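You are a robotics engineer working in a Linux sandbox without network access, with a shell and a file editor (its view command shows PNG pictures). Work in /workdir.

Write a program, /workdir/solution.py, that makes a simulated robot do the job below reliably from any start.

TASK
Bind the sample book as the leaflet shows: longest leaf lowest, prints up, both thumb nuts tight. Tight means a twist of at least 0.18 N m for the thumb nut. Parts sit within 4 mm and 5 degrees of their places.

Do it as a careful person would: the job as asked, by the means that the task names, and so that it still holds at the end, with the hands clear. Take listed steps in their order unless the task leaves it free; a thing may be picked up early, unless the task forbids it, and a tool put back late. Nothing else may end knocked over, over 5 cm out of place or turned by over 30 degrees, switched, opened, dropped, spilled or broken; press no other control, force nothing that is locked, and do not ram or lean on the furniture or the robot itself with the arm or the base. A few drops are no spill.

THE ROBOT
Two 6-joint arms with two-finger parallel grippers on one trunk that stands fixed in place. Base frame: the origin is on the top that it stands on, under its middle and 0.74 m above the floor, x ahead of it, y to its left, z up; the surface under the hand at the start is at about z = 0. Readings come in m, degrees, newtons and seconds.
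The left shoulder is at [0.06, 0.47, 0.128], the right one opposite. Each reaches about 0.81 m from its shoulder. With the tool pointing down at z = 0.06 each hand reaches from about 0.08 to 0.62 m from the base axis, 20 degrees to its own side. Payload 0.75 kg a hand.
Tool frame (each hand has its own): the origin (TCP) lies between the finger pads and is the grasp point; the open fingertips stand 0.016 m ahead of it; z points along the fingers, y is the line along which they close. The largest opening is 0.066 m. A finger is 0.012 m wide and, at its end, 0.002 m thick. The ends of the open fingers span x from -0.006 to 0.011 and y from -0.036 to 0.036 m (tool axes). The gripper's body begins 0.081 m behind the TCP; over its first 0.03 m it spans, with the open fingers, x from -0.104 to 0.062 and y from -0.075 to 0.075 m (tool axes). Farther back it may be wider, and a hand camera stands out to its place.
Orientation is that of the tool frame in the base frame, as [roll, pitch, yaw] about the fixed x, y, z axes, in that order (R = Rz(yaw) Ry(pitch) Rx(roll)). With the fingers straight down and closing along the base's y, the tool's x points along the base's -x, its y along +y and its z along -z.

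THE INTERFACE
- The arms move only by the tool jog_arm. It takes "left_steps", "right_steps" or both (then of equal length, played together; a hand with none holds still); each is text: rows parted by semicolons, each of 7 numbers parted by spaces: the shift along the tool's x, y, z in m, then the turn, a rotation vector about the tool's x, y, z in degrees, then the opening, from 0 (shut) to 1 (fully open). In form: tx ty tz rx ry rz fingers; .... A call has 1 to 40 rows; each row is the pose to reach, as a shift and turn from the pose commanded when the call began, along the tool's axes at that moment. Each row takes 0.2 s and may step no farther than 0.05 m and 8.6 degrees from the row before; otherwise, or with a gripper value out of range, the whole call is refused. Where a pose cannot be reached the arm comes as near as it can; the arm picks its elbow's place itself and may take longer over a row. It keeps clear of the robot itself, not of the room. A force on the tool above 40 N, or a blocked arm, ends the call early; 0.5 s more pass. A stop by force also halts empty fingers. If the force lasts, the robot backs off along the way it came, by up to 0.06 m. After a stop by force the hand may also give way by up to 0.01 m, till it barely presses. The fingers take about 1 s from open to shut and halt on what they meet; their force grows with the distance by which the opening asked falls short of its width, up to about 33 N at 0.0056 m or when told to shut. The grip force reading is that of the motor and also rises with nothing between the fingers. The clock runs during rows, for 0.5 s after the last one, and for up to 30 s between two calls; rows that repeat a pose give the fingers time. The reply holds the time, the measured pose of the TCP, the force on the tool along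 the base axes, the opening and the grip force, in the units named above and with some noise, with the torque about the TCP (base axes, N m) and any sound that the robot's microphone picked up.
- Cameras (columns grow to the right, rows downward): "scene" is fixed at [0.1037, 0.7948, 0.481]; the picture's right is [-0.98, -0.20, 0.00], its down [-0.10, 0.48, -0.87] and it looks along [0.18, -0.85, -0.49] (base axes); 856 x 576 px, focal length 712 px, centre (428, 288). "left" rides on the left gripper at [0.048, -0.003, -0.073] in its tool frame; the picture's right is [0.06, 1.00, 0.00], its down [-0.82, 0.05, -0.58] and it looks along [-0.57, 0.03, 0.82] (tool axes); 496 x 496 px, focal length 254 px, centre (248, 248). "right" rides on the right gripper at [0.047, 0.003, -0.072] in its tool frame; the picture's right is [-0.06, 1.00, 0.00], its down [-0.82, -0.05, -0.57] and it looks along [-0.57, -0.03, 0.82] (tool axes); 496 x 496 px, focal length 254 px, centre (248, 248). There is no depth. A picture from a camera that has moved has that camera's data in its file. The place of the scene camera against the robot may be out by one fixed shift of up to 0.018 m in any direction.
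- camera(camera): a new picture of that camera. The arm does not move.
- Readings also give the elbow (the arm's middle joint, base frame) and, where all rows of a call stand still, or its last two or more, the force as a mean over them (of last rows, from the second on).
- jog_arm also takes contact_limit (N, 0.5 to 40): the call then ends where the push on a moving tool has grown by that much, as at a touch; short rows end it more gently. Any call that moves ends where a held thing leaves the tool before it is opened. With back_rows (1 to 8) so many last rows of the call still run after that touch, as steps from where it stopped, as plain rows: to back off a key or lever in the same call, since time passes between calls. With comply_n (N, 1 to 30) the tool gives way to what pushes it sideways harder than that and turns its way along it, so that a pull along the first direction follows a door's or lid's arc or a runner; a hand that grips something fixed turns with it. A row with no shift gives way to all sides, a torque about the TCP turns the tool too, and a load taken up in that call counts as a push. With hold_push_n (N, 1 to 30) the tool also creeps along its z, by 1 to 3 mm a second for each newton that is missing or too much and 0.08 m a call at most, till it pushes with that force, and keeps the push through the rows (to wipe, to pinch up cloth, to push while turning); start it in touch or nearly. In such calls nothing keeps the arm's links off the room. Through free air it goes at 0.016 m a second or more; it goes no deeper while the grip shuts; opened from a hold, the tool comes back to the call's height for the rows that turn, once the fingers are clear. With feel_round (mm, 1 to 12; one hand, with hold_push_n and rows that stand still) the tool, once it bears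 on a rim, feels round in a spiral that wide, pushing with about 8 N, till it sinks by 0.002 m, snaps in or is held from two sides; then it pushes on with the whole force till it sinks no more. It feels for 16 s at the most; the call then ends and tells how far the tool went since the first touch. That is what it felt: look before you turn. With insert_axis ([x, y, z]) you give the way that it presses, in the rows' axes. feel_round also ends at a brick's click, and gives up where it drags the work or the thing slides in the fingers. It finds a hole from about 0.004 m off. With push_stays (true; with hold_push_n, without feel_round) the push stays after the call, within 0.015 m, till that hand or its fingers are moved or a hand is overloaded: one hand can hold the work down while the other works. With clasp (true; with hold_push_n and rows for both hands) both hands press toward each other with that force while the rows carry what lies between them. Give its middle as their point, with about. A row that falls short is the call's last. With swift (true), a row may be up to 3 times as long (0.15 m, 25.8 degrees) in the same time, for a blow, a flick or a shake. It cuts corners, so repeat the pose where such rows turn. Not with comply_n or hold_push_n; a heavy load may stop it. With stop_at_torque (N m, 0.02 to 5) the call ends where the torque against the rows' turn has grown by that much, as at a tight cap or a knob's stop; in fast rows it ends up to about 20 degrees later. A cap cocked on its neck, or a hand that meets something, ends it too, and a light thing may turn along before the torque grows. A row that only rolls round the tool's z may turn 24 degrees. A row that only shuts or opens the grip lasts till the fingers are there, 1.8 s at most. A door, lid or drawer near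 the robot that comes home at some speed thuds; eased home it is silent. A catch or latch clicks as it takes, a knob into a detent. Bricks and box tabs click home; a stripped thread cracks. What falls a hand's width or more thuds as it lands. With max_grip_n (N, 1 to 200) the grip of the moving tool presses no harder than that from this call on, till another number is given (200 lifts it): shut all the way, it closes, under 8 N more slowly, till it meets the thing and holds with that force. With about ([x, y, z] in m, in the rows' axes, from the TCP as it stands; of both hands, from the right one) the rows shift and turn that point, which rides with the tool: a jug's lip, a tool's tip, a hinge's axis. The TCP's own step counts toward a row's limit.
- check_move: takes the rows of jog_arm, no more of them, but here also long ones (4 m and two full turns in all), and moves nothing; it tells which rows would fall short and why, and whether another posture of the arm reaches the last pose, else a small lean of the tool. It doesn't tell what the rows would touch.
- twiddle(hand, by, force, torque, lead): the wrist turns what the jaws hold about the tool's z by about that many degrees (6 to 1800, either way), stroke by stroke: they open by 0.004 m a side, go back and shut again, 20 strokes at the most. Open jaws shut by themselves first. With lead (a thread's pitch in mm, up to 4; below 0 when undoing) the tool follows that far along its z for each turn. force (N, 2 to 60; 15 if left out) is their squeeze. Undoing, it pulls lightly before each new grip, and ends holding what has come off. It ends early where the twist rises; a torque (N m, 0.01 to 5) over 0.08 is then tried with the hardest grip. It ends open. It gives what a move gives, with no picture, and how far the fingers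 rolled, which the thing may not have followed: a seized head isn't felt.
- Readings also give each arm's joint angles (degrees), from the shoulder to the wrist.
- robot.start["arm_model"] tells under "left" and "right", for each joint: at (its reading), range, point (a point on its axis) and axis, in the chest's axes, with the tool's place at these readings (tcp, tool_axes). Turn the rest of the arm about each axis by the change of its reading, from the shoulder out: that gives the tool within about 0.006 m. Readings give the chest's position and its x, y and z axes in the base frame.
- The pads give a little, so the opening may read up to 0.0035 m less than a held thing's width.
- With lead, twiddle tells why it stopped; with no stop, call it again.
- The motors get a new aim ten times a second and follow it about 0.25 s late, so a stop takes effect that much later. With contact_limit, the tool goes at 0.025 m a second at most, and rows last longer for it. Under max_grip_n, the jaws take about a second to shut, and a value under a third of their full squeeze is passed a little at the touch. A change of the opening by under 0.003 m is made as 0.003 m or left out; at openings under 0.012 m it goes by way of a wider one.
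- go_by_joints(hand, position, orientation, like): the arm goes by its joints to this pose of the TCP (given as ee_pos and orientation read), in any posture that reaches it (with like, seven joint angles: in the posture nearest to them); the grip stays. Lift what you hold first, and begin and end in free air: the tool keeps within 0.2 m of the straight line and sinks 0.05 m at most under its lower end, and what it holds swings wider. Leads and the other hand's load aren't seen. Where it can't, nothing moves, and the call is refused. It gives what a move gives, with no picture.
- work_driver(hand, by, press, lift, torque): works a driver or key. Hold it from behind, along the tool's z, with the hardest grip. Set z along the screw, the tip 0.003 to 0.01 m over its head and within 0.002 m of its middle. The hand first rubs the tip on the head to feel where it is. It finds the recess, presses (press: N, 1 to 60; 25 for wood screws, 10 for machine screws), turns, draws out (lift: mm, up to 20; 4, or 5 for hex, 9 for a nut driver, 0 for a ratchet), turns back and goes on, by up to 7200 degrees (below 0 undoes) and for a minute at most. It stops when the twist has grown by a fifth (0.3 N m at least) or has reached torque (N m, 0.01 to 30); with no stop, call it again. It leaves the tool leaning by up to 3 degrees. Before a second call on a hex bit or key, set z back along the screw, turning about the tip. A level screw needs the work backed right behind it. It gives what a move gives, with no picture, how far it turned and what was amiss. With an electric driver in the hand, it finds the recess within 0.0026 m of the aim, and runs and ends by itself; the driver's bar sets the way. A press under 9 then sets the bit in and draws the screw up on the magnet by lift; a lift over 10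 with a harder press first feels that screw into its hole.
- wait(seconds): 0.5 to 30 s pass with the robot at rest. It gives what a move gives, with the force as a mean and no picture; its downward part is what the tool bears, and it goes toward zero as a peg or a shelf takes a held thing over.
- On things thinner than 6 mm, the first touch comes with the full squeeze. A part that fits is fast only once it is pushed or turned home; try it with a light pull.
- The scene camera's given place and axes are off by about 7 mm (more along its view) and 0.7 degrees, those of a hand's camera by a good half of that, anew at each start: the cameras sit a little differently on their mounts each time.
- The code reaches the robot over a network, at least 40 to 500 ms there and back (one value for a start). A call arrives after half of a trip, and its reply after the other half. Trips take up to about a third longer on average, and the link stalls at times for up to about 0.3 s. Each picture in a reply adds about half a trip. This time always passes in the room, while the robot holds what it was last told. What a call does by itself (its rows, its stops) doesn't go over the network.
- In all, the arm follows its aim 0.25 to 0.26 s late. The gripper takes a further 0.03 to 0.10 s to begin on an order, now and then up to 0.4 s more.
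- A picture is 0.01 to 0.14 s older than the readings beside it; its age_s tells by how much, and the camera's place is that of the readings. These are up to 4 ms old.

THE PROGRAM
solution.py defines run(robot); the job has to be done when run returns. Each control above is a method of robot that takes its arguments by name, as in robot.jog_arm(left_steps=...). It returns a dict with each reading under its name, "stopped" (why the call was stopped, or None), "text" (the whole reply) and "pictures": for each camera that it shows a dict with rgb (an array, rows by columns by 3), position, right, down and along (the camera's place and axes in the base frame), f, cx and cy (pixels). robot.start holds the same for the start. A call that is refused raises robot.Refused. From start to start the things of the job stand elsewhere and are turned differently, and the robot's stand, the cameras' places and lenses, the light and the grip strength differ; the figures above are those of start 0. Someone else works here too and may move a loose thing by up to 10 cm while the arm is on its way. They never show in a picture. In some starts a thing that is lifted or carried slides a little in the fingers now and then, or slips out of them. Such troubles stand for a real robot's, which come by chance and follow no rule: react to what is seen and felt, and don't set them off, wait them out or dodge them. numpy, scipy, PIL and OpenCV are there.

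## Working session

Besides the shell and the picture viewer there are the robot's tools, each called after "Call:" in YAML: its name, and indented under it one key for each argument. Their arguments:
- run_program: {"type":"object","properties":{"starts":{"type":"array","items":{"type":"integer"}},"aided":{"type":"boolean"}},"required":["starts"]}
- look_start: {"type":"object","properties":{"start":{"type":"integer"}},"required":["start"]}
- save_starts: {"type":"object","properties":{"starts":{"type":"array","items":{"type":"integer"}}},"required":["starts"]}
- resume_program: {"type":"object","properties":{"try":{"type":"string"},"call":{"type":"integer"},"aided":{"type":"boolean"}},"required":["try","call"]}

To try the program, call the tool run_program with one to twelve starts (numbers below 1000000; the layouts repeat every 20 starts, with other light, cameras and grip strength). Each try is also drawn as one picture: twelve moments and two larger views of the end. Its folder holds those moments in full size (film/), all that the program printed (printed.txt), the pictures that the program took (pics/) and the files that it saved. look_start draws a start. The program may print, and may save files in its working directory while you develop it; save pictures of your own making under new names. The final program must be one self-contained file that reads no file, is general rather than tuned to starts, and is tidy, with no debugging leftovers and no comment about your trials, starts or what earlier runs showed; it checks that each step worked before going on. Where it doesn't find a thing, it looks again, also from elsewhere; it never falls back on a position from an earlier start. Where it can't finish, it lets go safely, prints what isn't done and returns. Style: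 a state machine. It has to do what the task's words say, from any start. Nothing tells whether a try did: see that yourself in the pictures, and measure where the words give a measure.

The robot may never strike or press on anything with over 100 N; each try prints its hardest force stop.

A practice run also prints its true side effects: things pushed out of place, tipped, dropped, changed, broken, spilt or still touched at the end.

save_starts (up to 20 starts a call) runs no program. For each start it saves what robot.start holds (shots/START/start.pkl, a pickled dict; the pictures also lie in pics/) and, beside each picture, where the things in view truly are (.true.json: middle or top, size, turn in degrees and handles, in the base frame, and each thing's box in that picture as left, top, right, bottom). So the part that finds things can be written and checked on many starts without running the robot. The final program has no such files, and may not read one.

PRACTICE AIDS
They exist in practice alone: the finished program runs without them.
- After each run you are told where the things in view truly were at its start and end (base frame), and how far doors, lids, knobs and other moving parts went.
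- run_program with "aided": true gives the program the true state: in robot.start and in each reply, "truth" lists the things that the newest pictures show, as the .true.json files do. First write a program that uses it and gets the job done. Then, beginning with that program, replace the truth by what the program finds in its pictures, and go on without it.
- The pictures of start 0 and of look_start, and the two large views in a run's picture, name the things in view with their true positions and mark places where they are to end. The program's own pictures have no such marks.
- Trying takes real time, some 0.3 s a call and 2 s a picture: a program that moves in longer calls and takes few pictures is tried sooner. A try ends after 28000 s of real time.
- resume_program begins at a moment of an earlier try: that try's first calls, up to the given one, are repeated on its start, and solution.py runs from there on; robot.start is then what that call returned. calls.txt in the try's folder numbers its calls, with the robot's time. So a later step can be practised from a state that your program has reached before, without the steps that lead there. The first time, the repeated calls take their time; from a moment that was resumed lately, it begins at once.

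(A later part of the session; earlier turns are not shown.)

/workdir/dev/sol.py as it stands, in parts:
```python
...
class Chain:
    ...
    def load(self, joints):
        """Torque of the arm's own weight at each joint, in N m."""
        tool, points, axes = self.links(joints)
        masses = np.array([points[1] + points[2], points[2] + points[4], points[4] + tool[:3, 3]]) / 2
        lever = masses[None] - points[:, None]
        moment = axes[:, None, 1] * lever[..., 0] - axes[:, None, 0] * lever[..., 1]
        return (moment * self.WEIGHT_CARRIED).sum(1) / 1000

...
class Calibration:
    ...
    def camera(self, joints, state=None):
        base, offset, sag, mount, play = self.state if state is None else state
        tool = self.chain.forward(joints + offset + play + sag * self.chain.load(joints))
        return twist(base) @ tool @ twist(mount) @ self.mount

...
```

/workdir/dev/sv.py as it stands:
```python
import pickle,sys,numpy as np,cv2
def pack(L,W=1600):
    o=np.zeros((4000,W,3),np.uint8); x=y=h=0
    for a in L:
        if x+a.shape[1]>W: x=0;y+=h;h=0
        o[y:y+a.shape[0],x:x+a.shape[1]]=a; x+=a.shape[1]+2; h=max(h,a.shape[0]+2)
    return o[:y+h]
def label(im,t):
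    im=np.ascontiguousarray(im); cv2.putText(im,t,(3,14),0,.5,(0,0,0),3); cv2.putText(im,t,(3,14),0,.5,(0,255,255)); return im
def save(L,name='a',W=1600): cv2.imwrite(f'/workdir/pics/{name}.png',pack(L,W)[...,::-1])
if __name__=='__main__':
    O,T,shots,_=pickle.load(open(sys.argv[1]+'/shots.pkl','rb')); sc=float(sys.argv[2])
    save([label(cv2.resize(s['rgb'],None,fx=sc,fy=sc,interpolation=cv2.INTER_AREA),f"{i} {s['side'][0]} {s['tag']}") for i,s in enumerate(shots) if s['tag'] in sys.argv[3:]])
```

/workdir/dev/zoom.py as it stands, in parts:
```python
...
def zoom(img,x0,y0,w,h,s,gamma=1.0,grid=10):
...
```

```bash
cd /workdir/runs/010_start1; grep -n "==" log.txt | tr '\n' ';' | sed 's/== //g' | cut -c1-2500; echo; sed -n 1,62p log.txt | cut -c1-150
```

```text
1:calibrate call 0 t 0 fit 0;14:survey call 24 t 53 fit 0;16:choose call 31 t 68 fit 0;18:reach call 31 t 68 fit 0;23:grip call 37 t 81 fit 2;26:put_on call 40 t 84 fit 3;44:choose call 53 t 103 fit 9;46:reach call 53 t 103 fit 9;51:grip call 62 t 125 fit 11;54:put_on call 65 t 128 fit 12;72:choose call 79 t 151 fit 18;74:reach call 79 t 151 fit 18;79:grip call 88 t 172 fit 20;82:put_on call 91 t 176 fit 21;100:choose call 107 t 200 fit 27;102:reach call 107 t 200 fit 27;107:grip call 114 t 219 fit 29;110:put_on call 117 t 223 fit 30;128:choose call 133 t 244 fit 36;130:reach call 133 t 244 fit 36;135:grip call 140 t 262 fit 38;138:put_on call 143 t 265 fit 39;156:choose call 159 t 288 fit 45;158:reach call 159 t 288 fit 45;163:grip call 166 t 305 fit 47;166:put_on call 169 t 309 fit 48;184:choose call 182 t 328 fit 54;186:reach call 182 t 328 fit 54;191:grip call 188 t 341 fit 56;194:put_on call 191 t 344 fit 57;212:choose call 207 t 366 fit 63;214:reach call 207 t 366 fit 63;219:grip call 214 t 383 fit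 65;222:put_on call 217 t 386 fit 66;240:choose call 233 t 410 fit 72;242:reach call 233 t 410 fit 72;247:grip call 240 t 431 fit 74;250:put_on call 243 t 434 fit 75;268:choose call 259 t 454 fit 81;270:reach call 259 t 454 fit 81;275:grip call 265 t 467 fit 83;278:put_on call 268 t 470 fit 84;296:choose call 282 t 490 fit 90;298:reach call 282 t 490 fit 90;303:grip call 289 t 504 fit 92;306:put_on call 292 t 508 fit 93;324:choose call 305 t 526 fit 99;326:reach call 305 t 526 fit 99;331:grip call 313 t 548 fit 101;334:put_down call 316 t 552 fit 102;336:choose call 322 t 566 fit 103;338:reach call 322 t 566 fit 103;343:grip call 332 t 592 fit 105;346:put_on call 335 t 596 fit 106;359:tighten call 346 t 612 fit 110;

== calibrate call 0 t 0 fit 0
   print 22268 m 0.4 shift [-1.96  2.53 -0.9 ] [0.52 0.4  0.01]
   print 24072 m 0.7 shift [ 1.52 -0.39 -1.59] [-0.03  0.1   0.01]
   print 22655 m 1.0 shift [-3.44 -0.56  0.71] [-0.25  0.48  0.  ]
   print 18633 m 1.1 shift [-0.76 -1.18  0.21] [-0.28  0.11 -0.01]
   print 24203 m 0.2 shift [-0.28  0.19 -0.22] [ 0.03  0.05 -0.04]
left mount row [-0.07  0.37  0.01  1.15  1.53  0.41] fingers say [-0.21  0.21 -0.02  0.43  1.84  2.32]
   print 22448 m 1.6 shift [ 18.9  -14.8    1.09] [-3.25 -4.15 -0.12]
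   print 25115 m 0.9 shift [-3.06 -0.32 -0.92] [-0.08 -0.05 -0.08]
   print 23095 m 0.6 shift [ 0.07  2.26 -0.4 ] [-0.09 -0.15  0.02]
   print 17175 m 0.9 shift [-0.63 -0.61 -0.92] [ 0.02  0.15 -0.05]
   print 24203 m 0.7 shift [-0.17  0.2   0.48] [-0.12 -0.06  0.01]
right mount row [-0.   -0.03  0.02  1.15  0.86  0.2 ] fingers say [ 0.2  -0.11  0.28  0.63  0.6   2.23]
== survey call 24 t 53 fit 0
missing [] [255. -20.   0.]
== choose call 31 t 68 fit 0
PLAN blue leaf left yaw 0 tilt 14 [125. 183.  14.] -90.0 [  0. -92.  14.] -90.0
== reach call 31 t 68 fit 0
   fit blue leaf 0.79 0.79 1.00 [ 0.14  0.09  0.02 -0.56  0.52  1.55]
   miss [ 0.58 -0.31 -0.07  0.58  1.74 20.12]
   fit blue leaf 0.83 0.79 1.00 [-0.06 -0.06 -0.02  0.17  0.05  0.06]
   miss [-0.24 -0.05 -0.18  0.68 -0.69 -0.48]
== grip call 37 t 81 fit 2
   grip width 53.1 [-0.24 -0.05 -0.08  0.48 -0.8  -1.18]
   fit blue leaf 0.77 0.90 0.82 [ 0.2  -0.11 -0.2  -0.32 -0.13  0.82]
== put_on call 40 t 84 fit 3
   print 1540 m 0.9 shift [ 0.09 -0.8  -0.43] [-0.02 -0.04 -0.01]
   fit blue leaf 0.74 0.93 0.83 [ 0.13 -0.34  0.11 -0.03 -0.03  0.07]
  at [ 0.43  0.49 -0.03  0.21  1.49 53.15] z 67.1 w 53.1
   print 3247 m 0.4 shift [ 0.09 -0.18  0.14] [-0.06 -0.06 -0.01]
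   fit blue leaf 0.82 0.93 0.82 [ 0.02  0.38 -0.07 -0.05  0.    0.09]
  at [ 0.36  0.67  0.45 -1.74  1.49 37.6 ] z 51.6 w 53.1
   print 3846 m 0.4 shift [-0.28 -0.04  0.02] [-0.01 -0.01  0.  ]
   fit blue leaf 0.75 0.93 0.82 [-0.09 -0.02 -0.    0.03  0.01 -0.03]
  at [-0.31  0.06  0.63  0.09 -0.27 31.92] z 45.9 w 53.1
   print 4662 m 0.7 shift [ 0.21 -0.02 -0.22] [-0.02 -0.04 -0.01]
   fit blue leaf 0.80 0.90 0.82 [ 0.12  0.07  0.01 -0.04  0.01  0.08]
  at [ 0.03 -0.1   0.21  0.22 -0.63 25.17] z 39.2 w 53.1
   print 6799 m 0.5 shift [ 0.26 -0.1  -0.19] [-0.01 -0.    0.06]
   fit blue leaf 0.82 0.59 0.82 [-0.05 -0.05  0.04 -0.02  0.04  0.08]
  at [-0.2  -0.15  0.27  0.08 -0.5   6.05] z 20.1 w 53.1
   print 11186 m 0.5 shift [ 0.21 -0.11 -0.26] [-0.02 -0.01  0.04]
   fit blue leaf 0.83 0.62 1.00 [ 0.45  0.16  0.52  0.09 -0.56  0.74]
== choose call 53 t 103 fit 9
PLAN red leaf right yaw 0 tilt 14 [ -45. -348.   14.] -90.0 [  0. -92.  17.] -90.0
== reach call 53 t 103 fit 9
   fit red leaf 0.91 0.72 1.00 [-0.13  0.27  0.03 -1.08 -0.98  1.93]
   miss [-0.05 -0.   -0.04 -0.97 -0.64 18.29]
   fit red leaf 0.93 0.79 1.00 [-0.07 -0.02  0.02 -0.06 -0.07 -0.47]
   miss [ 0.02 -0.14 -0.14  1.18  0.26  0.37]
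== grip call 62 t 125 fit 11
   grip width 53.1 [ 0.29  0.26  0.35 -0.71  0.92 -0.22]
   fit red leaf 0.89 0.72 0.92 [-0.67 -0.21 -0.28  0.67 -0.22  0.59]
== put_on call 65 t 128 fit 12
   print 1521 m 0.3 shift [ 0.1  -0.22 -0.2 ] [-0.03 -0.01  0.  ]
   fit red leaf 0.86 0.90 0.93 [ 0.38 -0.2  -0.01  0.04  0.03  0.1 ]
  at [ 0.06 -1.1   0.24  1.1  -1.   52.34] z 69.3 w 53.1
   print 3222 m 0.1 shift [-0.    0.02 -0.01] [ 0.   -0.01 -0.  ]
   fit red leaf 0.80 0.59 0.92 [ 0.21  0.16  0.01 -0.16 -0.07  0.19]
  at [ 0.13 -0.28  0.29  0.83 -0.71 35.88] z 52.9 w 53.1
   print 3612 m 0.4 shift [-0.11 -0.06 -0.27] [0.01 0.01 0.  ]
   fit red leaf 0.84 0.69 0.93 [-0.28 -0.12 -0.01  0.07  0.07 -0.16]
```

View /workdir/runs/010_start1/film.png

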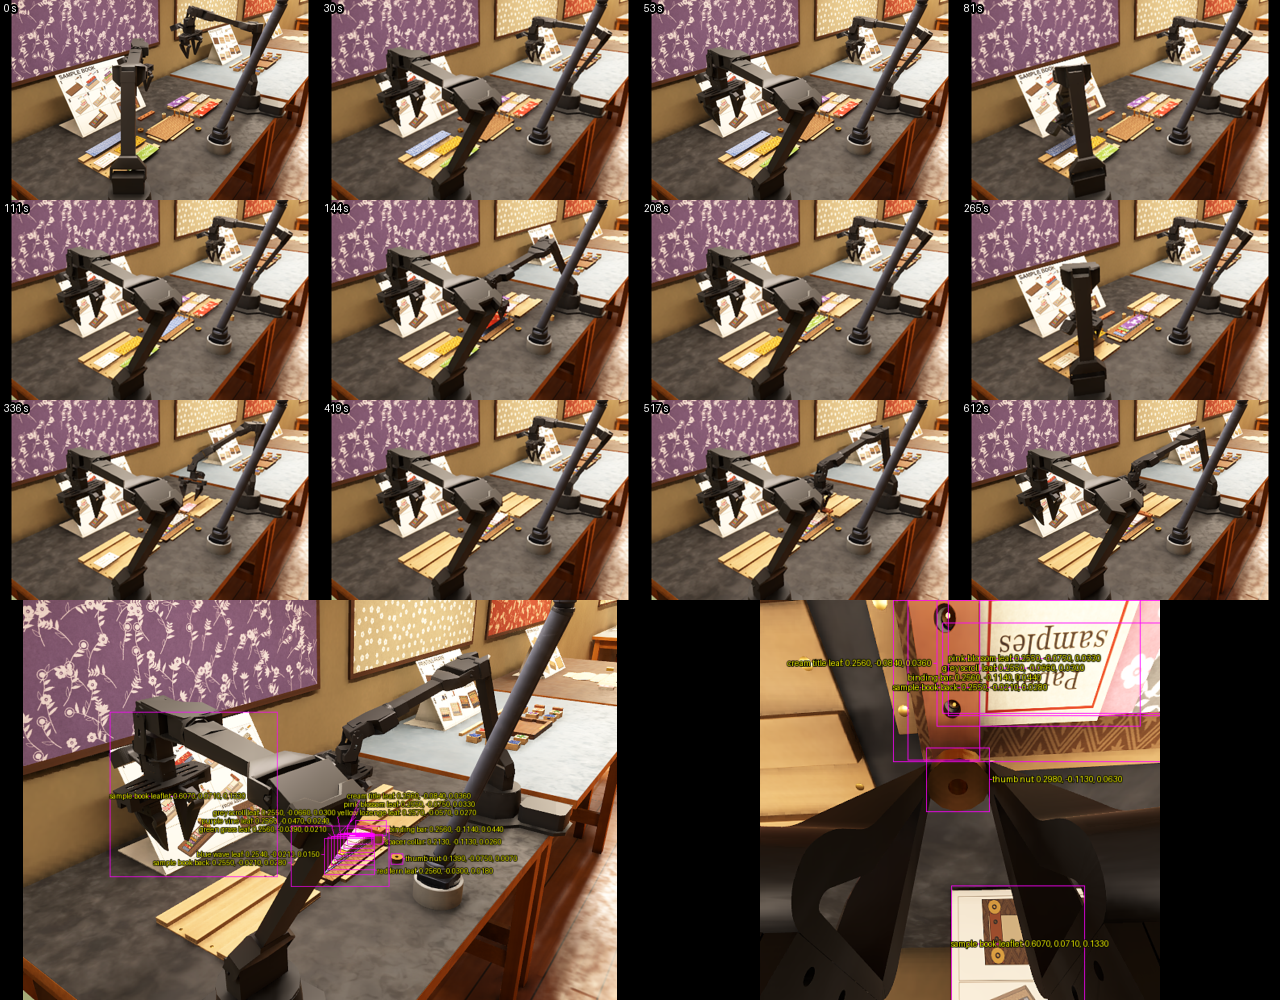

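```bash
cd /workdir/runs/010_start1; sed -n '241,360p' log.txt | grep -v "fit \(collar\|bar\|nut\) 0.[89]" | cut -c1-110; cd ../../dev; cat > f.py <<'E'
# show fits: run folder, size, zoom(0/1), indices
import sys,pickle,glob,numpy as np,cv2
from sv import *
F=pickle.load(open(glob.glob('/workdir/runs/'+sys.argv[1]+'/fits.pkl')[0],'rb')); size=int(sys.argv[2]); zoom=int(sys.argv[3]); L=[]
for i in map(int,sys.argv[4:]):
    f=F[i]; uv=f['uv']; u=uv[f['seen']] if f['seen'].any() else uv
    lo=np.clip(u.min(0)-20,0,495); hi=np.clip(u.max(0)+20,0,495)
    if not zoom: lo,hi=np.zeros(2),np.full(2,495)
    c=(lo+hi)/2; k=size/max((hi-lo).max(),20)
    M=np.array([[k,0,size/2-k*c[0]],[0,k,size/2-k*c[1]]]); im=cv2.warpAffine(f['rgb'],M,(size,size),flags=cv2.INTER_CUBIC)
    for q,s,h in zip(uv,f['seen'],f['hit']):
        if s: cv2.circle(im,tuple(int(v*16) for v in (M@np.r_[q,1])),12,(0,255,0) if h else (255,0,255),-1,16,4)
    L.append(label(im,str(i)))
save(L)
E
python3 f.py 010_start1 396 0 3 5 14 68 77 80 86 89 95 98 106 108
```

```text
PLAN collar right yaw 0 tilt 0 [ 89. -65.   0.] -3.000000000000007 [ 43. -92.  14.] 0.0
== reach call 233 t 410 fit 72
   fit collar 0.78 0.95 1.00 [-0.1  -0.13  0.   -0.65  0.36  0.35]
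   miss [-0.34 -0.04  0.09  0.37 -0.12 19.31]
   miss [-0.02 -0.23  0.25  0.68  0.38 -0.36]
== grip call 240 t 431 fit 74
   grip width 19.1 [-0.02 -0.23  0.26  0.78 -0.02 -0.76]
== put_on call 243 t 434 fit 75
   print 4331 m 0.6 shift [ 0.52  0.35 -0.16] [-0.04  0.07 -0.02]
  at [-0.04  0.04  0.18 -1.7   0.53 57.62] z 71.6 w 19.1
   print 3994 m 0.3 shift [-0.07 -0.24 -0.06] [-0.03  0.02 -0.01]
  at [-0.25  0.2   0.   -0.56 -0.31 47.95] z 62.0 w 19.1
   print 3945 m 0.4 shift [ 0.16  0.16 -0.21] [ 0. -0. -0.]
  at [-0.23  0.21  0.09 -0.29  0.09 46.75] z 60.8 w 19.1
   print 3558 m 0.2 shift [ 0.1   0.09 -0.09] [ 0.01 -0.   -0.  ]
  at [ 0.18  0.23 -0.09 -0.14 -0.55 36.2 ] z 50.2 w 19.1
   print 2032 m 0.7 shift [ 0.4  -0.39 -0.03] [-0.08  0.03  0.04]
   fit collar 0.73 0.76 0.68 [ 0.15  0.52 -0.    0.26  0.04  0.8 ]
  at [ 0.26  0.72 -0.04  0.03 -0.42  1.3 ] z 15.3 w 19.1
   print 4052 m 0.4 shift [-0.08  0.19 -0.23] [-0.    0.01  0.04]
   fit collar 0.76 0.71 1.00 [ 0.01  0.05 -0.    0.44 -0.65  1.43]
== choose call 259 t 454 fit 81
PLAN collar right yaw 0 tilt 0 [-197. -247.    0.] -87.0 [-43. -92.  14.] 180.0
== reach call 259 t 454 fit 81
   miss [ 0.62  0.02 -0.05  0.52  2.05 18.8 ]
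   miss [-0.12  0.19 -0.41 -0.81  0.04  0.14]
== grip call 265 t 467 fit 83
   grip width 17.8 [-0.11  0.22 -0.8  -0.93  0.03 -0.06]
== put_on call 268 t 470 fit 84
   print 3774 m 1.1 shift [-1.39 -0.15 -0.36] [-0.07  0.04 -0.01]
  at [ 0.64 -1.24  0.05  2.4  -0.53 56.61] z 70.6 w 17.8
   print 3834 m 0.7 shift [-0.33 -0.5  -0.37] [ 0.    0.   -0.05]
  at [ 0.18 -0.62  0.15  0.8   0.16 50.08] z 64.1 w 17.8
   print 3741 m 0.5 shift [-0.24  0.03 -0.26] [-0.01  0.02 -0.02]
  at [-0.05  0.19 -0.01 -0.26  0.26 45.26] z 59.3 w 17.8
   print 3533 m 0.3 shift [-0.07 -0.26 -0.15] [-0.01  0.01 -0.03]
  at [-0.12  0.16 -0.08  0.78  0.41 37.1 ] z 51.1 w 17.8
   print 2172 m 0.5 shift [-0.17 -0.52 -0.25] [ 0.03 -0.02  0.01]
   fit collar 0.65 0.71 0.65 [-0.14  0.71  0.    0.42  0.    1.17]
  at [ 0.02  0.62 -0.16 -0.07  0.25  3.18] z 17.2 w 17.8
   print 3784 m 0.5 shift [-0.33 -0.23 -0.39] [-0.05  0.04  0.01]
   fit collar 0.78 0.67 1.00 [ 0.26  0.03 -0.   -0.01  0.16  1.71]
== choose call 282 t 490 fit 90
PLAN bar right yaw 0 tilt 0 [172. -26.   0.] -90.00000000000001 [  0. -92.  39.] 180.0
== reach call 282 t 490 fit 90
   miss [-0.3   0.07  0.13 -2.   -1.85 18.  ]
   miss [-0.12  0.39  0.16  0.59 -0.74  0.13]
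== grip call 289 t 504 fit 92
   grip width 23.1 [ 0.33 -0.3   0.17 -0.64  0.54 -0.16]
== put_on call 292 t 508 fit 93
   print 3840 m 0.3 shift [-0.23 -0.04 -0.17] [-0.03 -0.02  0.03]
  at [-0.51  0.22  0.07  1.34  0.24 35.78] z 74.8 w 23.1
   print 3187 m 0.3 shift [0.07 0.01 0.09] [ 0.02 -0.04  0.02]
  at [ 0.02 -0.07 -0.01  0.69  1.34 22.86] z 61.9 w 23.1
   print 3068 m 0.2 shift [-0.03 -0.03 -0.13] [-0.01 -0.02  0.01]
  at [ 0.07 -0.12 -0.07  0.18  0.27 20.23] z 59.2 w 23.1
   print 2394 m 0.3 shift [-0.14  0.05 -0.11] [-0.   -0.01  0.01]
  at [ 0.19 -0.09  0.12  0.84  0.52 11.41] z 50.4 w 23.1
   print 2024 m 0.2 shift [-0.02 -0.04 -0.21] [-0.02  0.01 -0.01]
  at [ 0.22 -0.03  0.31  0.27  0.6   1.03] z 40.0 w 23.1
   print 3725 m 0.4 shift [-0.17  0.06 -0.26] [ 0.   -0.01 -0.  ]
== choose call 305 t 526 fit 99
PLAN nut left yaw 0 tilt 10 [ 94. 109.   0.] -176.00000000000003 [130.   0.   0.] -135.0
== reach call 305 t 526 fit 99
   miss [-0.01 -0.06  0.68 -0.67  0.07 18.01]
   miss [0.1  0.03 0.21 0.6  0.52 0.74]
== grip call 313 t 548 fit 101
   grip width 27.1 [-0.09 -0.17 -0.03 -0.29  0.9  -0.36]
   fit nut 0.67 0.95 0.72 [ 0.23  2.13 -0.   -0.17  0.03  0.36]
== put_down call 316 t 552 fit 102
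   fit nut 0.75 0.95 0.72 [-0.05 -0.01 -0.    0.1  -0.01  0.27]
== choose call 322 t 566 fit 103
PLAN nut right yaw 0 tilt 0 [129.79  -1.35   0.65] -119.88667193273248 [ 43. -92.  49.] 180.0
== reach call 322 t 566 fit 103
   miss [ 0.15 -0.11  0.07  1.85  1.08 18.42]
   miss [ 0.04  0.3   0.25 -1.46  0.33  3.41]
== grip call 332 t 592 fit 105
   grip width 26.2 [ 0.07 -0.16 -0.2  -1.4   0.33  2.05]
   fit nut 0.76 0.95 0.73 [-0.06 -0.59  0.    1.51  0.08 -1.96]
== put_on call 335 t 596 fit 106
   print 2948 m 0.3 shift [-0.02  0.23 -0.16] [ 0.01 -0.    0.  ]
  at [-0.16 -0.27 -0.18  0.38  0.59 25.39] z 74.4 w 26.2
   print 2554 m 0.1 shift [-0.03 -0.03  0.03] [-0.   -0.   -0.01]
  at [ 0.33 -0.43 -0.11  0.65  1.47 13.79] z 62.8 w 26.2
   print 2509 m 0.2 shift [ 0.1   0.08 -0.09] [ 0.01 -0.02  0.02]
  at [-0.08 -0.64 -0.05 -0.81  0.26 10.66] z 59.7 w 25.3
   print 2272 m 0.8 shift [ 0.6  -0.21  0.22] [-0.03  0.01  0.09]
  at [ 0.07 -0.14  0.12 -0.51 -0.2   6.99] z 56.0 w 25.3
== tighten call 346 t 612 fit 110
```

View /workdir/pics/a.png

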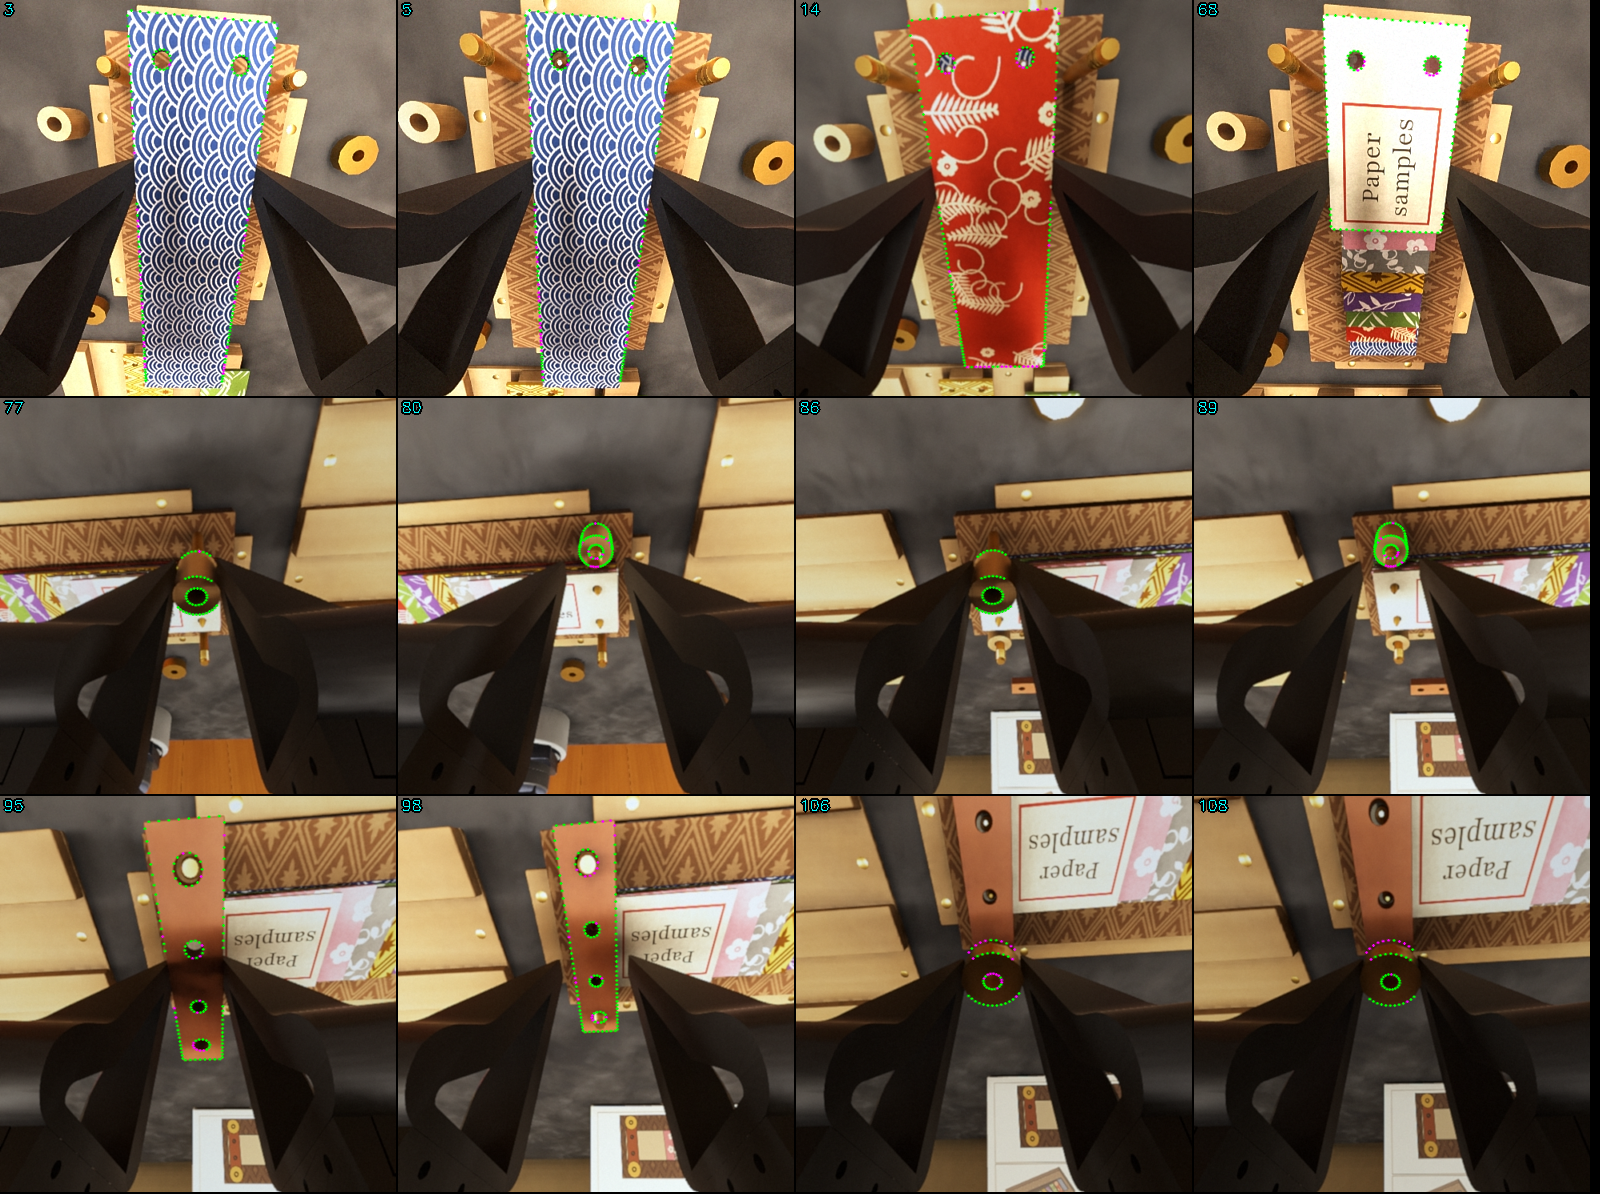

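```bash
cd /workdir; tail -5 runs/010_start1/calls.txt | cut -c1-200; cat > solution.py <<'E'
def run(robot):
    def show(r):
        t=r['text']; print([l for l in t.splitlines() if not l.startswith(('left','chest','right_elbow'))], r['stopped']); print({k:v for k,v in r.items() if not k.startswith(('left','right','chest','text','pictures','truth'))})
    show(robot.wait(seconds=.5))
    for k in range(3):
        show(robot.twiddle(hand='right',by=1080,force=15,torque=.25,lead=1.25))
        r=robot.camera(camera='right'); print([t for t in r['truth'] if 'nut' in t['name']])
E
```

```text
342 608.0 s jog_arm
343 609.1 s jog_arm
344 609.4 s camera
345 611.7 s jog_arm
346 611.9 s camera
```

Call:
resume_program:
  try: "010_start1"
  call: 346
  aided: true

```text
start 1: the program ran to its end; ended at 776 s after 7 calls; force stops 0; side effects: none; picture: runs/011_start1/film.png
truly, at the start (base frame, m): blue wave leaf middle [0.38, 0.255, 0.016], turned -90.0 degrees; red fern leaf middle [0.21, -0.285, 0.016], turned -90.0 degrees; green grass leaf middle [0.208, 0.255, 0.016], turned 91.0 degrees; purple vine leaf middle [0.38, -0.275, 0.016], turned -90.0 degrees; yellow lozenge leaf middle [0.295, 0.215, 0.016], turned -90.0 degrees; grey scroll leaf middle [0.302, -0.39, 0.016], turned -88.0 degrees; pink blossom leaf middle [0.296, -0.24, 0.016], turned 95.0 degrees; cream title leaf middle [0.298, 0.347, 0.016], turned -88.0 degrees; binding bar middle [0.427, -0.046, 0.005], turned 0.0 degrees; spacer collar middle [0.344, -0.085, 0.012], turned 132.0 degrees; spacer collar middle [0.058, -0.267, 0.012], turned 123.0 degrees; thumb nut middle [0.349, 0.089, 0.007], turned 49.0 degrees; thumb nut middle [0.139, -0.075, 0.007], turned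 51.0 degrees; sample book back middle [0.255, -0.02, 0.028], turned -90.0 degrees; sample book leaflet middle [0.607, 0.071, 0.133], turned -92.0 degrees
truly, at the end (base frame, m): blue wave leaf middle [0.254, -0.02, 0.015], turned -90.0 degrees; red fern leaf middle [0.255, -0.029, 0.018], turned -90.0 degrees; green grass leaf middle [0.255, -0.038, 0.021], turned -91.0 degrees; purple vine leaf middle [0.256, -0.046, 0.024], turned -91.0 degrees; yellow lozenge leaf middle [0.256, -0.056, 0.027], turned -91.0 degrees; grey scroll leaf middle [0.255, -0.065, 0.03], turned -91.0 degrees; pink blossom leaf middle [0.255, -0.074, 0.033], turned -90.0 degrees; cream title leaf middle [0.255, -0.082, 0.036], turned -91.0 degrees; binding bar middle [0.255, -0.112, 0.044], turned -90.0 degrees; spacer collar middle [0.297, -0.112, 0.026], turned 135.0 degrees; spacer collar middle [0.212, -0.111, 0.026], turned 20.0 degrees; thumb nut middle [0.297, -0.112, 0.056], turned 103.0 degrees; thumb nut middle [0.139, -0.075, 0.007], turned 51.0 degrees; sample book back middle [0.255, -0.019, 0.028], turned -90.0 degrees; sample book leaflet middle [0.607, 0.071, 0.133], turned -92.0 degrees
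gles: [55.8, 17.1, 0.0, 96.6, 2.4, 63.8, 56.3]'] None
{'stopped': None, 'time_s': 613.2}
['time_s: 675.2', 'right_ee_pos: [0.2908, -0.1121, 0.0712]', 'right_orientation: [-179.0, -2.4, 90.0]', 'right_ft_force: [-0.7, -0.7, -0.1]', 'right_mean force: [-0.65, -1.2, -1.08]', 'right_wrist_torque: [0.08, -0.08, 0.0]', 'right_gripper_width: 0.0394', 'right_finger_force: 0.1', 'right_joint angles: [56.2, 17.7, 0.0, 96.9, 2.4, 63.9, 145.1]', 'fingers rolled: 990.0', 'strokes: 7'] None
{'stopped': None, 'time_s': 675.2, 'fingers rolled': 990.0, 'strokes': 7}
[{'name': 'thumb nut', 'centre': [0.297, -0.113, 0.059], 'size': [0.028, 0.028, 0.014], 'yaw': 115.0, 'tilt': 0, 'foot_top_z': [0.052, 0.066]}, {'name': 'thumb nut', 'centre': [0.139, -0.075, 0.007], 'size': [0.028, 0.028, 0.014], 'yaw': 51.0, 'tilt': 0, 'foot_top_z': [0.0, 0.014]}]
['time_s: 736.1', 'right_ee_pos: [0.292, -0.1108, 0.0737]', 'right_orientation: [-178.7, -2.4, 82.2]', 'right_ft_force: [-0.7, 1.2, 0.6]', 'right_mean force: [-0.01, 0.41, -0.23]', 'right_wrist_torque: [-0.09, -0.01, -0.01]', 'right_gripper_width: 0.0394', 'right_finger_force: 0.0', 'right_joint angles: [56.1, 17.7, 0.0, 96.4, 2.4, 64.3, 152.8]', 'fingers rolled: 910.0', 'strokes: 6'] None
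{'stopped': None, 'time_s': 736.1, 'fingers rolled': 910.0, 'strokes': 6}
[{'name': 'thumb nut', 'centre': [0.298, -0.112, 0.056], 'size': [0.028, 0.028, 0.014], 'yaw': -74.0, 'tilt': 0, 'foot_top_z': [0.049, 0.063]}, {'name': 'thumb nut', 'centre': [0.139, -0.075, 0.007], 'size': [0.028, 0.028, 0.014], 'yaw': 51.0, 'tilt': 0, 'foot_top_z': [0.0, 0.014]}]
['time_s: 776.0', 'right_ee_pos: [0.2902, -0.1111, 0.0695]', 'right_orientation: [177.9, 0.0, -148.0]', 'right_ft_force: [-0.2, -0.6, 0.7]', 'right_mean force: [0.0, -0.29, -0.02]', 'right_wrist_torque: [-0.01, -0.02, 0.0]', 'right_gripper_width: 0.0592', 'right_finger_force: 0.1', 'right_joint angles: [56.4, 18.3, 0.0, 96.3, 2.1, 64.6, 23.5]', 'fingers rolled: 185.0', 'strokes: 4', 'stopped: the twist at the wrist rose to the torque asked for'] the twist at the wrist rose to the torque asked for
{'stopped': 'the twist at the wrist rose to the torque asked for', 'time_s': 776.0, 'fingers rolled': 185.0, 'strokes': 4}
[{'name': 'thumb nut', 'centre': [0.297, -0.112, 0.056], 'size': [0.028, 0.028, 0.014], 'yaw': 103.0, 'tilt': 0, 'foot_top_z': [0.049, 0.063]}, {'name': 'thumb nut', 'centre': [0.139, -0.075, 0.007], 'size': [0.028, 0.028, 0.014], 'yaw': 51.0, 'tilt': 0, 'foot_top_z': [0.0, 0.014]}]
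```

```bash
cd /workdir/runs/011_start1; head -c 900 printed.txt; ls pics; python3 - <<'E'
import cv2,glob,numpy as np
L=[cv2.imread(f) for f in sorted(glob.glob('pics/*right.png'))][-3:]
cv2.imwrite('/workdir/pics/a.png',np.hstack([cv2.resize(i[100:330,130:360],None,fx=2.2,fy=2.2,interpolation=cv2.INTER_CUBIC) for i in L]))
E
```

```text
['time_s: 613.2', 'right_ee_pos: [0.2947, -0.1116, 0.0768]', 'right_orientation: [176.8, -0.4, 178.4]', 'right_ft_force: [-2.3, -3.2, 9.1]', 'right_mean force: [-1.34, -2.7, 9.24]', 'right_wrist_torque: [-0.13, 0.17, 0.05]', 'right_gripper_width: 0.0253', 'right_finger_force: 15.3', 'right_joint angles: [55.8, 17.1, 0.0, 96.6, 2.4, 63.8, 56.3]'] None
{'stopped': None, 'time_s': 613.2}
['time_s: 675.2', 'right_ee_pos: [0.2908, -0.1121, 0.0712]', 'right_orientation: [-179.0, -2.4, 90.0]', 'right_ft_force: [-0.7, -0.7, -0.1]', 'right_mean force: [-0.65, -1.2, -1.08]', 'right_wrist_torque: [0.08, -0.08, 0.0]', 'right_gripper_width: 0.0394', 'right_finger_force: 0.1', 'right_joint angles: [56.2, 17.7, 0.0, 96.9, 2.4, 63.9, 145.1]', 'fingers rolled: 990.0', 'strokes: 7'] None
{'stopped': None, 'time_s': 675.2, 'fingers rolled': 990.0, 'strokes': 7}
[{'name': 'thumb nut', 'centre': [0.297, -0.1390_right.json
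390_right.png
394_right.json
394_right.png
397_right.json
397_right.png
400_right.json
400_right.png
```

View /workdir/pics/a.png

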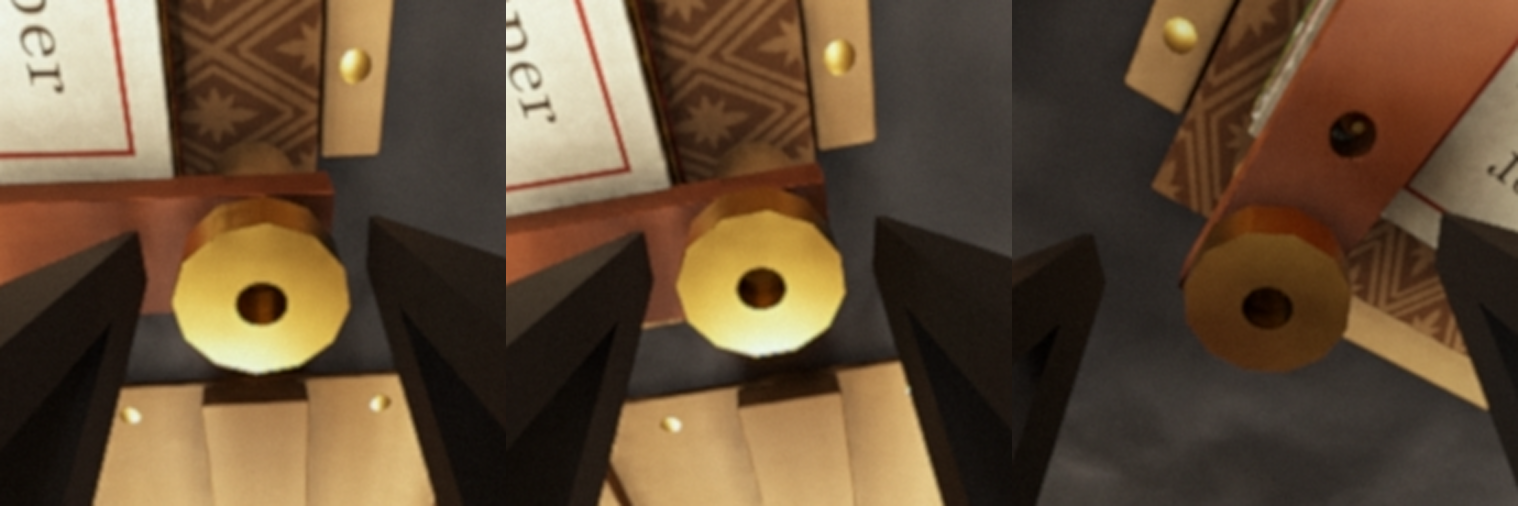

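```bash
cd /workdir; tail -9 runs/011_start1/calls.txt | cut -c1-200; cat > solution.py <<'E'
def run(robot):
    f=open('log.txt','w')
    def nut():
        r=robot.camera(camera='right'); t=[t for t in r['truth'] if 'nut' in t['name'] and t['centre'][2]>.03]
        return (t[0]['yaw'],t[0]['centre']) if t else None
    def row(rz,g,**k):
        r=robot.jog_arm(right_steps=f'0 0 0 0 0 {rz} {g}; 0 0 0 0 0 {rz} {g}',**k); return r
    row(0,.6)
    robot.jog_arm(right_steps='; '.join(f'0 0 {.0003*k} 0 0 {-20*k} .6' for k in range(1,13)))
    row(0,0,max_grip_n=200); print(nut(),file=f)
    for k in range(44):
        r=row(5,0); print(5*k+5,r['right_joint angles'][6],r['right_wrist_torque'],r['right_gripper_width'],r['right_finger_force'],r['stopped'],r.get('sound'),[x for x in r if 'sound' in x or 'hear' in x],nut() if k%2 else '',file=f,flush=True)
    for k in range(12):
        r=row(-2,0); print(-2*k-2,r['right_joint angles'][6],r['right_wrist_torque'],r['stopped'],nut() if k%2 else '',file=f,flush=True)
    row(0,.6)
E
```

```text
345 611.7 s jog_arm
346 611.9 s camera
347 613.2 s wait
348 675.2 s twiddle
349 675.4 s camera
350 736.1 s twiddle
351 736.3 s camera
352 776.0 s twiddle
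353 776.2 s camera
```

Call:
resume_program:
  try: "011_start1"
  call: 351
  aided: true

```text
start 1: the program ran to its end; ended at 815 s after 89 calls; force stops 0; side effects: none; picture: runs/012_start1/film.png
truly, at the start (base frame, m): blue wave leaf middle [0.38, 0.255, 0.016], turned -90.0 degrees; red fern leaf middle [0.21, -0.285, 0.016], turned -90.0 degrees; green grass leaf middle [0.208, 0.255, 0.016], turned 91.0 degrees; purple vine leaf middle [0.38, -0.275, 0.016], turned -90.0 degrees; yellow lozenge leaf middle [0.295, 0.215, 0.016], turned -90.0 degrees; grey scroll leaf middle [0.302, -0.39, 0.016], turned -88.0 degrees; pink blossom leaf middle [0.296, -0.24, 0.016], turned 95.0 degrees; cream title leaf middle [0.298, 0.347, 0.016], turned -88.0 degrees; binding bar middle [0.427, -0.046, 0.005], turned 0.0 degrees; spacer collar middle [0.344, -0.085, 0.012], turned 132.0 degrees; spacer collar middle [0.058, -0.267, 0.012], turned 123.0 degrees; thumb nut middle [0.349, 0.089, 0.007], turned 49.0 degrees; thumb nut middle [0.139, -0.075, 0.007], turned 51.0 degrees; sample book back middle [0.255, -0.02, 0.028], turned -90.0 degrees; sample book leaflet middle [0.607, 0.071, 0.133], turned -92.0 degrees
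truly, at the end (base frame, m): blue wave leaf middle [0.254, -0.021, 0.015], turned -90.0 degrees; red fern leaf middle [0.255, -0.03, 0.018], turned -90.0 degrees; green grass leaf middle [0.255, -0.039, 0.021], turned -90.0 degrees; purple vine leaf middle [0.256, -0.047, 0.024], turned -90.0 degrees; yellow lozenge leaf middle [0.256, -0.057, 0.027], turned -91.0 degrees; grey scroll leaf middle [0.255, -0.066, 0.03], turned -91.0 degrees; pink blossom leaf middle [0.255, -0.075, 0.033], turned -90.0 degrees; cream title leaf middle [0.256, -0.084, 0.036], turned -91.0 degrees; binding bar middle [0.255, -0.113, 0.044], turned -90.0 degrees; spacer collar middle [0.297, -0.113, 0.026], turned 135.0 degrees; spacer collar middle [0.212, -0.113, 0.026], turned 21.0 degrees; thumb nut middle [0.298, -0.113, 0.056], turned 127.0 degrees; thumb nut middle [0.139, -0.075, 0.007], turned 51.0 degrees; sample book back middle [0.255, -0.021, 0.028], turned -90.0 degrees; sample book leaflet middle [0.607, 0.071, 0.133], turned -92.0 degrees
```

```bash
cd /workdir; cat runs/012_start1/log.txt | sed 's/None//g; s/\[\]//'
```

```text
(-69.0, [0.298, -0.112, 0.056])
5 -82.4 [-0.1, 0.03, 0.04] 0.0253 23.0    
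10 -77.5 [-0.19, 0.09, 0.03] 0.0252 23.3    (-74.0, [0.298, -0.112, 0.056])
15 -72.4 [-0.19, 0.14, 0.04] 0.0253 23.5    
20 -67.4 [-0.07, 0.1, 0.04] 0.0252 22.8    (-83.0, [0.298, -0.111, 0.056])
25 -62.4 [-0.18, 0.16, 0.07] 0.0252 23.1    
30 -57.4 [-0.12, 0.07, 0.05] 0.0252 23.1    (-92.0, [0.298, -0.111, 0.056])
35 -52.3 [-0.17, 0.21, 0.04] 0.0252 22.4    
40 -47.3 [-0.19, 0.17, 0.04] 0.0253 23.4    (-102.0, [0.299, -0.111, 0.056])
45 -42.5 [-0.13, 0.19, 0.07] 0.0253 22.6    
50 -37.3 [-0.19, 0.28, 0.02] 0.0253 23.0    (-112.0, [0.299, -0.111, 0.056])
55 -32.4 [-0.08, 0.11, 0.09] 0.0253 22.9    
60 -27.5 [-0.07, 0.11, 0.03] 0.0253 23.1    (-121.0, [0.299, -0.111, 0.056])
65 -22.6 [-0.07, 0.12, 0.07] 0.0253 22.4    
70 -17.5 [-0.11, 0.17, 0.04] 0.0253 23.0    (-130.0, [0.299, -0.111, 0.056])
75 -12.5 [-0.05, 0.15, 0.07] 0.0253 23.1    
80 -7.5 [-0.04, 0.16, 0.03] 0.0252 23.3    (-140.0, [0.299, -0.111, 0.056])
85 -2.6 [-0.04, 0.11, 0.07] 0.0252 23.1    
90 2.7 [0.15, 0.19, 0.02] 0.0252 23.0    (-150.0, [0.299, -0.111, 0.056])
95 7.6 [-0.17, 0.13, 0.09] 0.0252 22.9    
100 12.6 [-0.13, 0.11, 0.06] 0.0252 23.0    (-160.0, [0.299, -0.111, 0.056])
105 17.4 [-0.13, 0.1, 0.04] 0.0252 23.1    
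110 22.6 [-0.1, 0.1, 0.03] 0.0252 22.6    (-170.0, [0.299, -0.111, 0.056])
115 27.7 [-0.15, 0.07, 0.02] 0.0252 23.4    
120 32.5 [0.01, -0.05, 0.07] 0.0252 23.1    (-180.0, [0.299, -0.111, 0.056])
125 37.3 [-0.03, -0.02, 0.05] 0.0252 23.6    
130 42.8 [0.04, 0.22, 0.0] 0.0252 23.0    (170.0, [0.299, -0.111, 0.056])
135 47.5 [0.01, -0.08, 0.05] 0.025 23.4    
140 52.5 [-0.09, 0.12, 0.02] 0.025 22.9    (160.0, [0.299, -0.112, 0.056])
145 57.8 [-0.07, 0.13, 0.04] 0.025 22.7    
150 62.4 [-0.15, 0.13, 0.03] 0.025 23.0    (151.0, [0.299, -0.112, 0.056])
155 67.2 [-0.15, -0.02, 0.06] 0.025 23.1    
160 72.2 [-0.16, -0.02, 0.06] 0.025 23.2    (141.0, [0.299, -0.112, 0.056])
165 77.6 [0.0, 0.03, -0.02] 0.025 23.2    
170 82.0 [-0.15, 0.0, 0.06] 0.025 22.3    (132.0, [0.298, -0.113, 0.056])
175 87.9 [-0.18, 0.17, 0.03] 0.025 22.7    
180 91.9 [-0.23, 0.11, 0.08] 0.025 22.9    (122.0, [0.298, -0.113, 0.056])
185 96.9 [-0.16, 0.07, 0.13] 0.025 23.2    
190 101.9 [-0.13, 0.15, 0.13] 0.025 23.5    (112.0, [0.298, -0.113, 0.056])
195 106.6 [-0.14, 0.05, 0.18] 0.0252 22.7    
200 111.0 [-0.2, 0.07, 0.25] 0.0252 22.9    (106.0, [0.298, -0.113, 0.056])
205 116.0 [-0.09, 0.18, 0.26] 0.0253 23.0    
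210 121.2 [-0.07, 0.19, 0.22] 0.0256 23.2    (104.0, [0.298, -0.113, 0.056])
215 127.2 [0.01, 0.01, 0.1] 0.025 23.5    
220 132.7 [0.01, 0.02, 0.08] 0.0237 23.1    (104.0, [0.298, -0.114, 0.057])
-2 131.3 [0.02, 0.06, 0.03]  
-4 129.7 [0.13, -0.06, -0.06]  (104.0, [0.298, -0.113, 0.056])
-6 127.5 [0.17, -0.11, -0.06]  
-8 125.8 [0.13, -0.08, -0.07]  (105.0, [0.298, -0.113, 0.056])
-10 124.0 [0.16, -0.11, -0.09]  
-12 122.4 [0.2, -0.08, -0.15]  (105.0, [0.298, -0.113, 0.056])
-14 120.3 [0.23, -0.16, -0.12]  
-16 117.5 [0.17, -0.12, -0.1]  (109.0, [0.298, -0.113, 0.056])
-18 115.0 [0.15, -0.05, 0.02]  
-20 113.0 [-0.08, 0.14, -0.01]  (123.0, [0.298, -0.113, 0.056])
-22 111.1 [-0.06, 0.13, 0.0]  
-24 109.2 [-0.04, 0.13, 0.02]  (127.0, [0.298, -0.113, 0.056])
```

```bash
cd /workdir; cat > solution.py <<'E'
def run(robot):
    f=open('log.txt','w')
    def nut():
        r=robot.camera(camera='right'); t=[t for t in r['truth'] if 'nut' in t['name'] and t['centre'][2]>.03]
        return (t[0]['yaw'],t[0]['centre']) if t else None
    for tq in (.25,.3,.35,.45,.7):
        r=robot.twiddle(hand='right',by=120,force=60,torque=tq,lead=1.25)
        print(tq,r['time_s'],r['right_ee_pos'],r['right_joint angles'][6],r['right_gripper_width'],r['text'].splitlines()[19:],nut(),file=f,flush=True)
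E
```

```text
(no output)
```

Call:
resume_program:
  try: "011_start1"
  call: 353
  aided: true

```text
start 1: the program ran to its end; ended at 838 s after 10 calls; force stops 0; side effects: none; picture: runs/013_start1/film.png
truly, at the start (base frame, m): blue wave leaf middle [0.38, 0.255, 0.016], turned -90.0 degrees; red fern leaf middle [0.21, -0.285, 0.016], turned -90.0 degrees; green grass leaf middle [0.208, 0.255, 0.016], turned 91.0 degrees; purple vine leaf middle [0.38, -0.275, 0.016], turned -90.0 degrees; yellow lozenge leaf middle [0.295, 0.215, 0.016], turned -90.0 degrees; grey scroll leaf middle [0.302, -0.39, 0.016], turned -88.0 degrees; pink blossom leaf middle [0.296, -0.24, 0.016], turned 95.0 degrees; cream title leaf middle [0.298, 0.347, 0.016], turned -88.0 degrees; binding bar middle [0.427, -0.046, 0.005], turned 0.0 degrees; spacer collar middle [0.344, -0.085, 0.012], turned 132.0 degrees; spacer collar middle [0.058, -0.267, 0.012], turned 123.0 degrees; thumb nut middle [0.349, 0.089, 0.007], turned 49.0 degrees; thumb nut middle [0.139, -0.075, 0.007], turned 51.0 degrees; sample book back middle [0.255, -0.02, 0.028], turned -90.0 degrees; sample book leaflet middle [0.607, 0.071, 0.133], turned -92.0 degrees
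truly, at the end (base frame, m): blue wave leaf middle [0.254, -0.02, 0.015], turned -90.0 degrees; red fern leaf middle [0.256, -0.029, 0.018], turned -90.0 degrees; green grass leaf middle [0.255, -0.038, 0.021], turned -90.0 degrees; purple vine leaf middle [0.256, -0.047, 0.024], turned -90.0 degrees; yellow lozenge leaf middle [0.256, -0.056, 0.027], turned -90.0 degrees; grey scroll leaf middle [0.255, -0.065, 0.03], turned -90.0 degrees; pink blossom leaf middle [0.255, -0.074, 0.033], turned -90.0 degrees; cream title leaf middle [0.256, -0.083, 0.036], turned -90.0 degrees; binding bar middle [0.256, -0.113, 0.044], turned -90.0 degrees; spacer collar middle [0.213, -0.113, 0.026], turned 21.0 degrees; thumb nut middle [0.298, -0.113, 0.056], turned 99.0 degrees; thumb nut middle [0.139, -0.075, 0.007], turned 51.0 degrees; sample book back middle [0.255, -0.021, 0.028], turned -90.0 degrees; sample book leaflet middle [0.607, 0.071, 0.133], turned -92.0 degrees
```

```bash
cd /workdir; cat runs/013_start1/log.txt; python3 - <<'E'
import pickle,glob
for d in ['runs/010_start1']:
    f=open(d+'/calls.pkl','rb'); m={}
    while 1:
        try: n,kw,r=pickle.load(f)
        except EOFError: break
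        if 'max_grip_n' in kw: print(kw['max_grip_n'],[(s[0],r[s+'_gripper_width'],r[s+'_finger_force']) for s in('left','right') if s+'_steps' in kw],end=' ') if kw['max_grip_n']<100 else 0
E
```

```text
0.25 789.6 [0.2906, -0.1116, 0.0696] 30.2 0.0394 ['chest position: [-0.0, 0.0001, 0.1281]', 'chest axes: [[1.0, 0.0, 0.0], [0.0, 1.0, 0.0], [0.0, 0.0, 1.0]]', 'fingers rolled: 4.0', 'strokes: 2', 'stopped: the twist at the wrist rose to the torque asked for'] (102.0, [0.299, -0.111, 0.056])
0.3 806.7 [0.2819, -0.1093, 0.0715] 63.0 0.0399 ['chest position: [-0.0, 0.0001, 0.1281]', 'chest axes: [[1.0, 0.0, 0.0], [0.0, 1.0, 0.0], [0.0, 0.0, 1.0]]', 'fingers rolled: 58.0', 'strokes: 2', 'stopped: the twist at the wrist rose to the torque asked for'] (97.0, [0.299, -0.111, 0.056])
0.35 821.2 [0.2775, -0.1057, 0.0718] 71.9 0.01 ['chest position: [-0.0, 0.0001, 0.1281]', 'chest axes: [[1.0, 0.0, 0.0], [0.0, 1.0, 0.0], [0.0, 0.0, 1.0]]', 'fingers rolled: 9.0', 'strokes: 1', 'stopped: the grip shut on nothing'] (97.0, [0.299, -0.112, 0.056])
0.45 835.5 [0.277, -0.102, 0.0716] 79.9 0.0 ['chest position: [-0.0, 0.0001, 0.1281]', 'chest axes: [[1.0, 0.0, 0.0], [0.0, 1.0, 0.0], [0.0, 0.0, 1.0]]', 'fingers rolled: 8.0', 'strokes: 1', 'stopped: the grip shut on nothing'] (99.0, [0.298, -0.113, 0.056])
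0.7 838.0 [0.277, -0.102, 0.0716] 79.9 0.0 ['chest position: [-0.0, 0.0001, 0.1281]', 'chest axes: [[1.0, 0.0, 0.0], [0.0, 1.0, 0.0], [0.0, 0.0, 1.0]]', 'fingers rolled: 0.0', 'strokes: 0', 'stopped: the jaws are shut, and hold nothing'] (99.0, [0.298, -0.113, 0.056])
20 [('l', 0.0531, 18.2)] 20 [('r', 0.0531, 18.2)] 20 [('l', 0.0531, 18.2)] 20 [('r', 0.0531, 17.9)] 20 [('l', 0.0531, 18.1)] 20 [('r', 0.0531, 17.7)] 20 [('r', 0.0531, 18.2)] 20 [('l', 0.0531, 18.1)] 20 [('r', 0.0191, 18.3)] 20 [('r', 0.0178, 18.1)] 20 [('r', 0.0231, 17.4)] 20 [('l', 0.0271, 17.8)] 20 [('r', 0.0262, 17.9)] 
```

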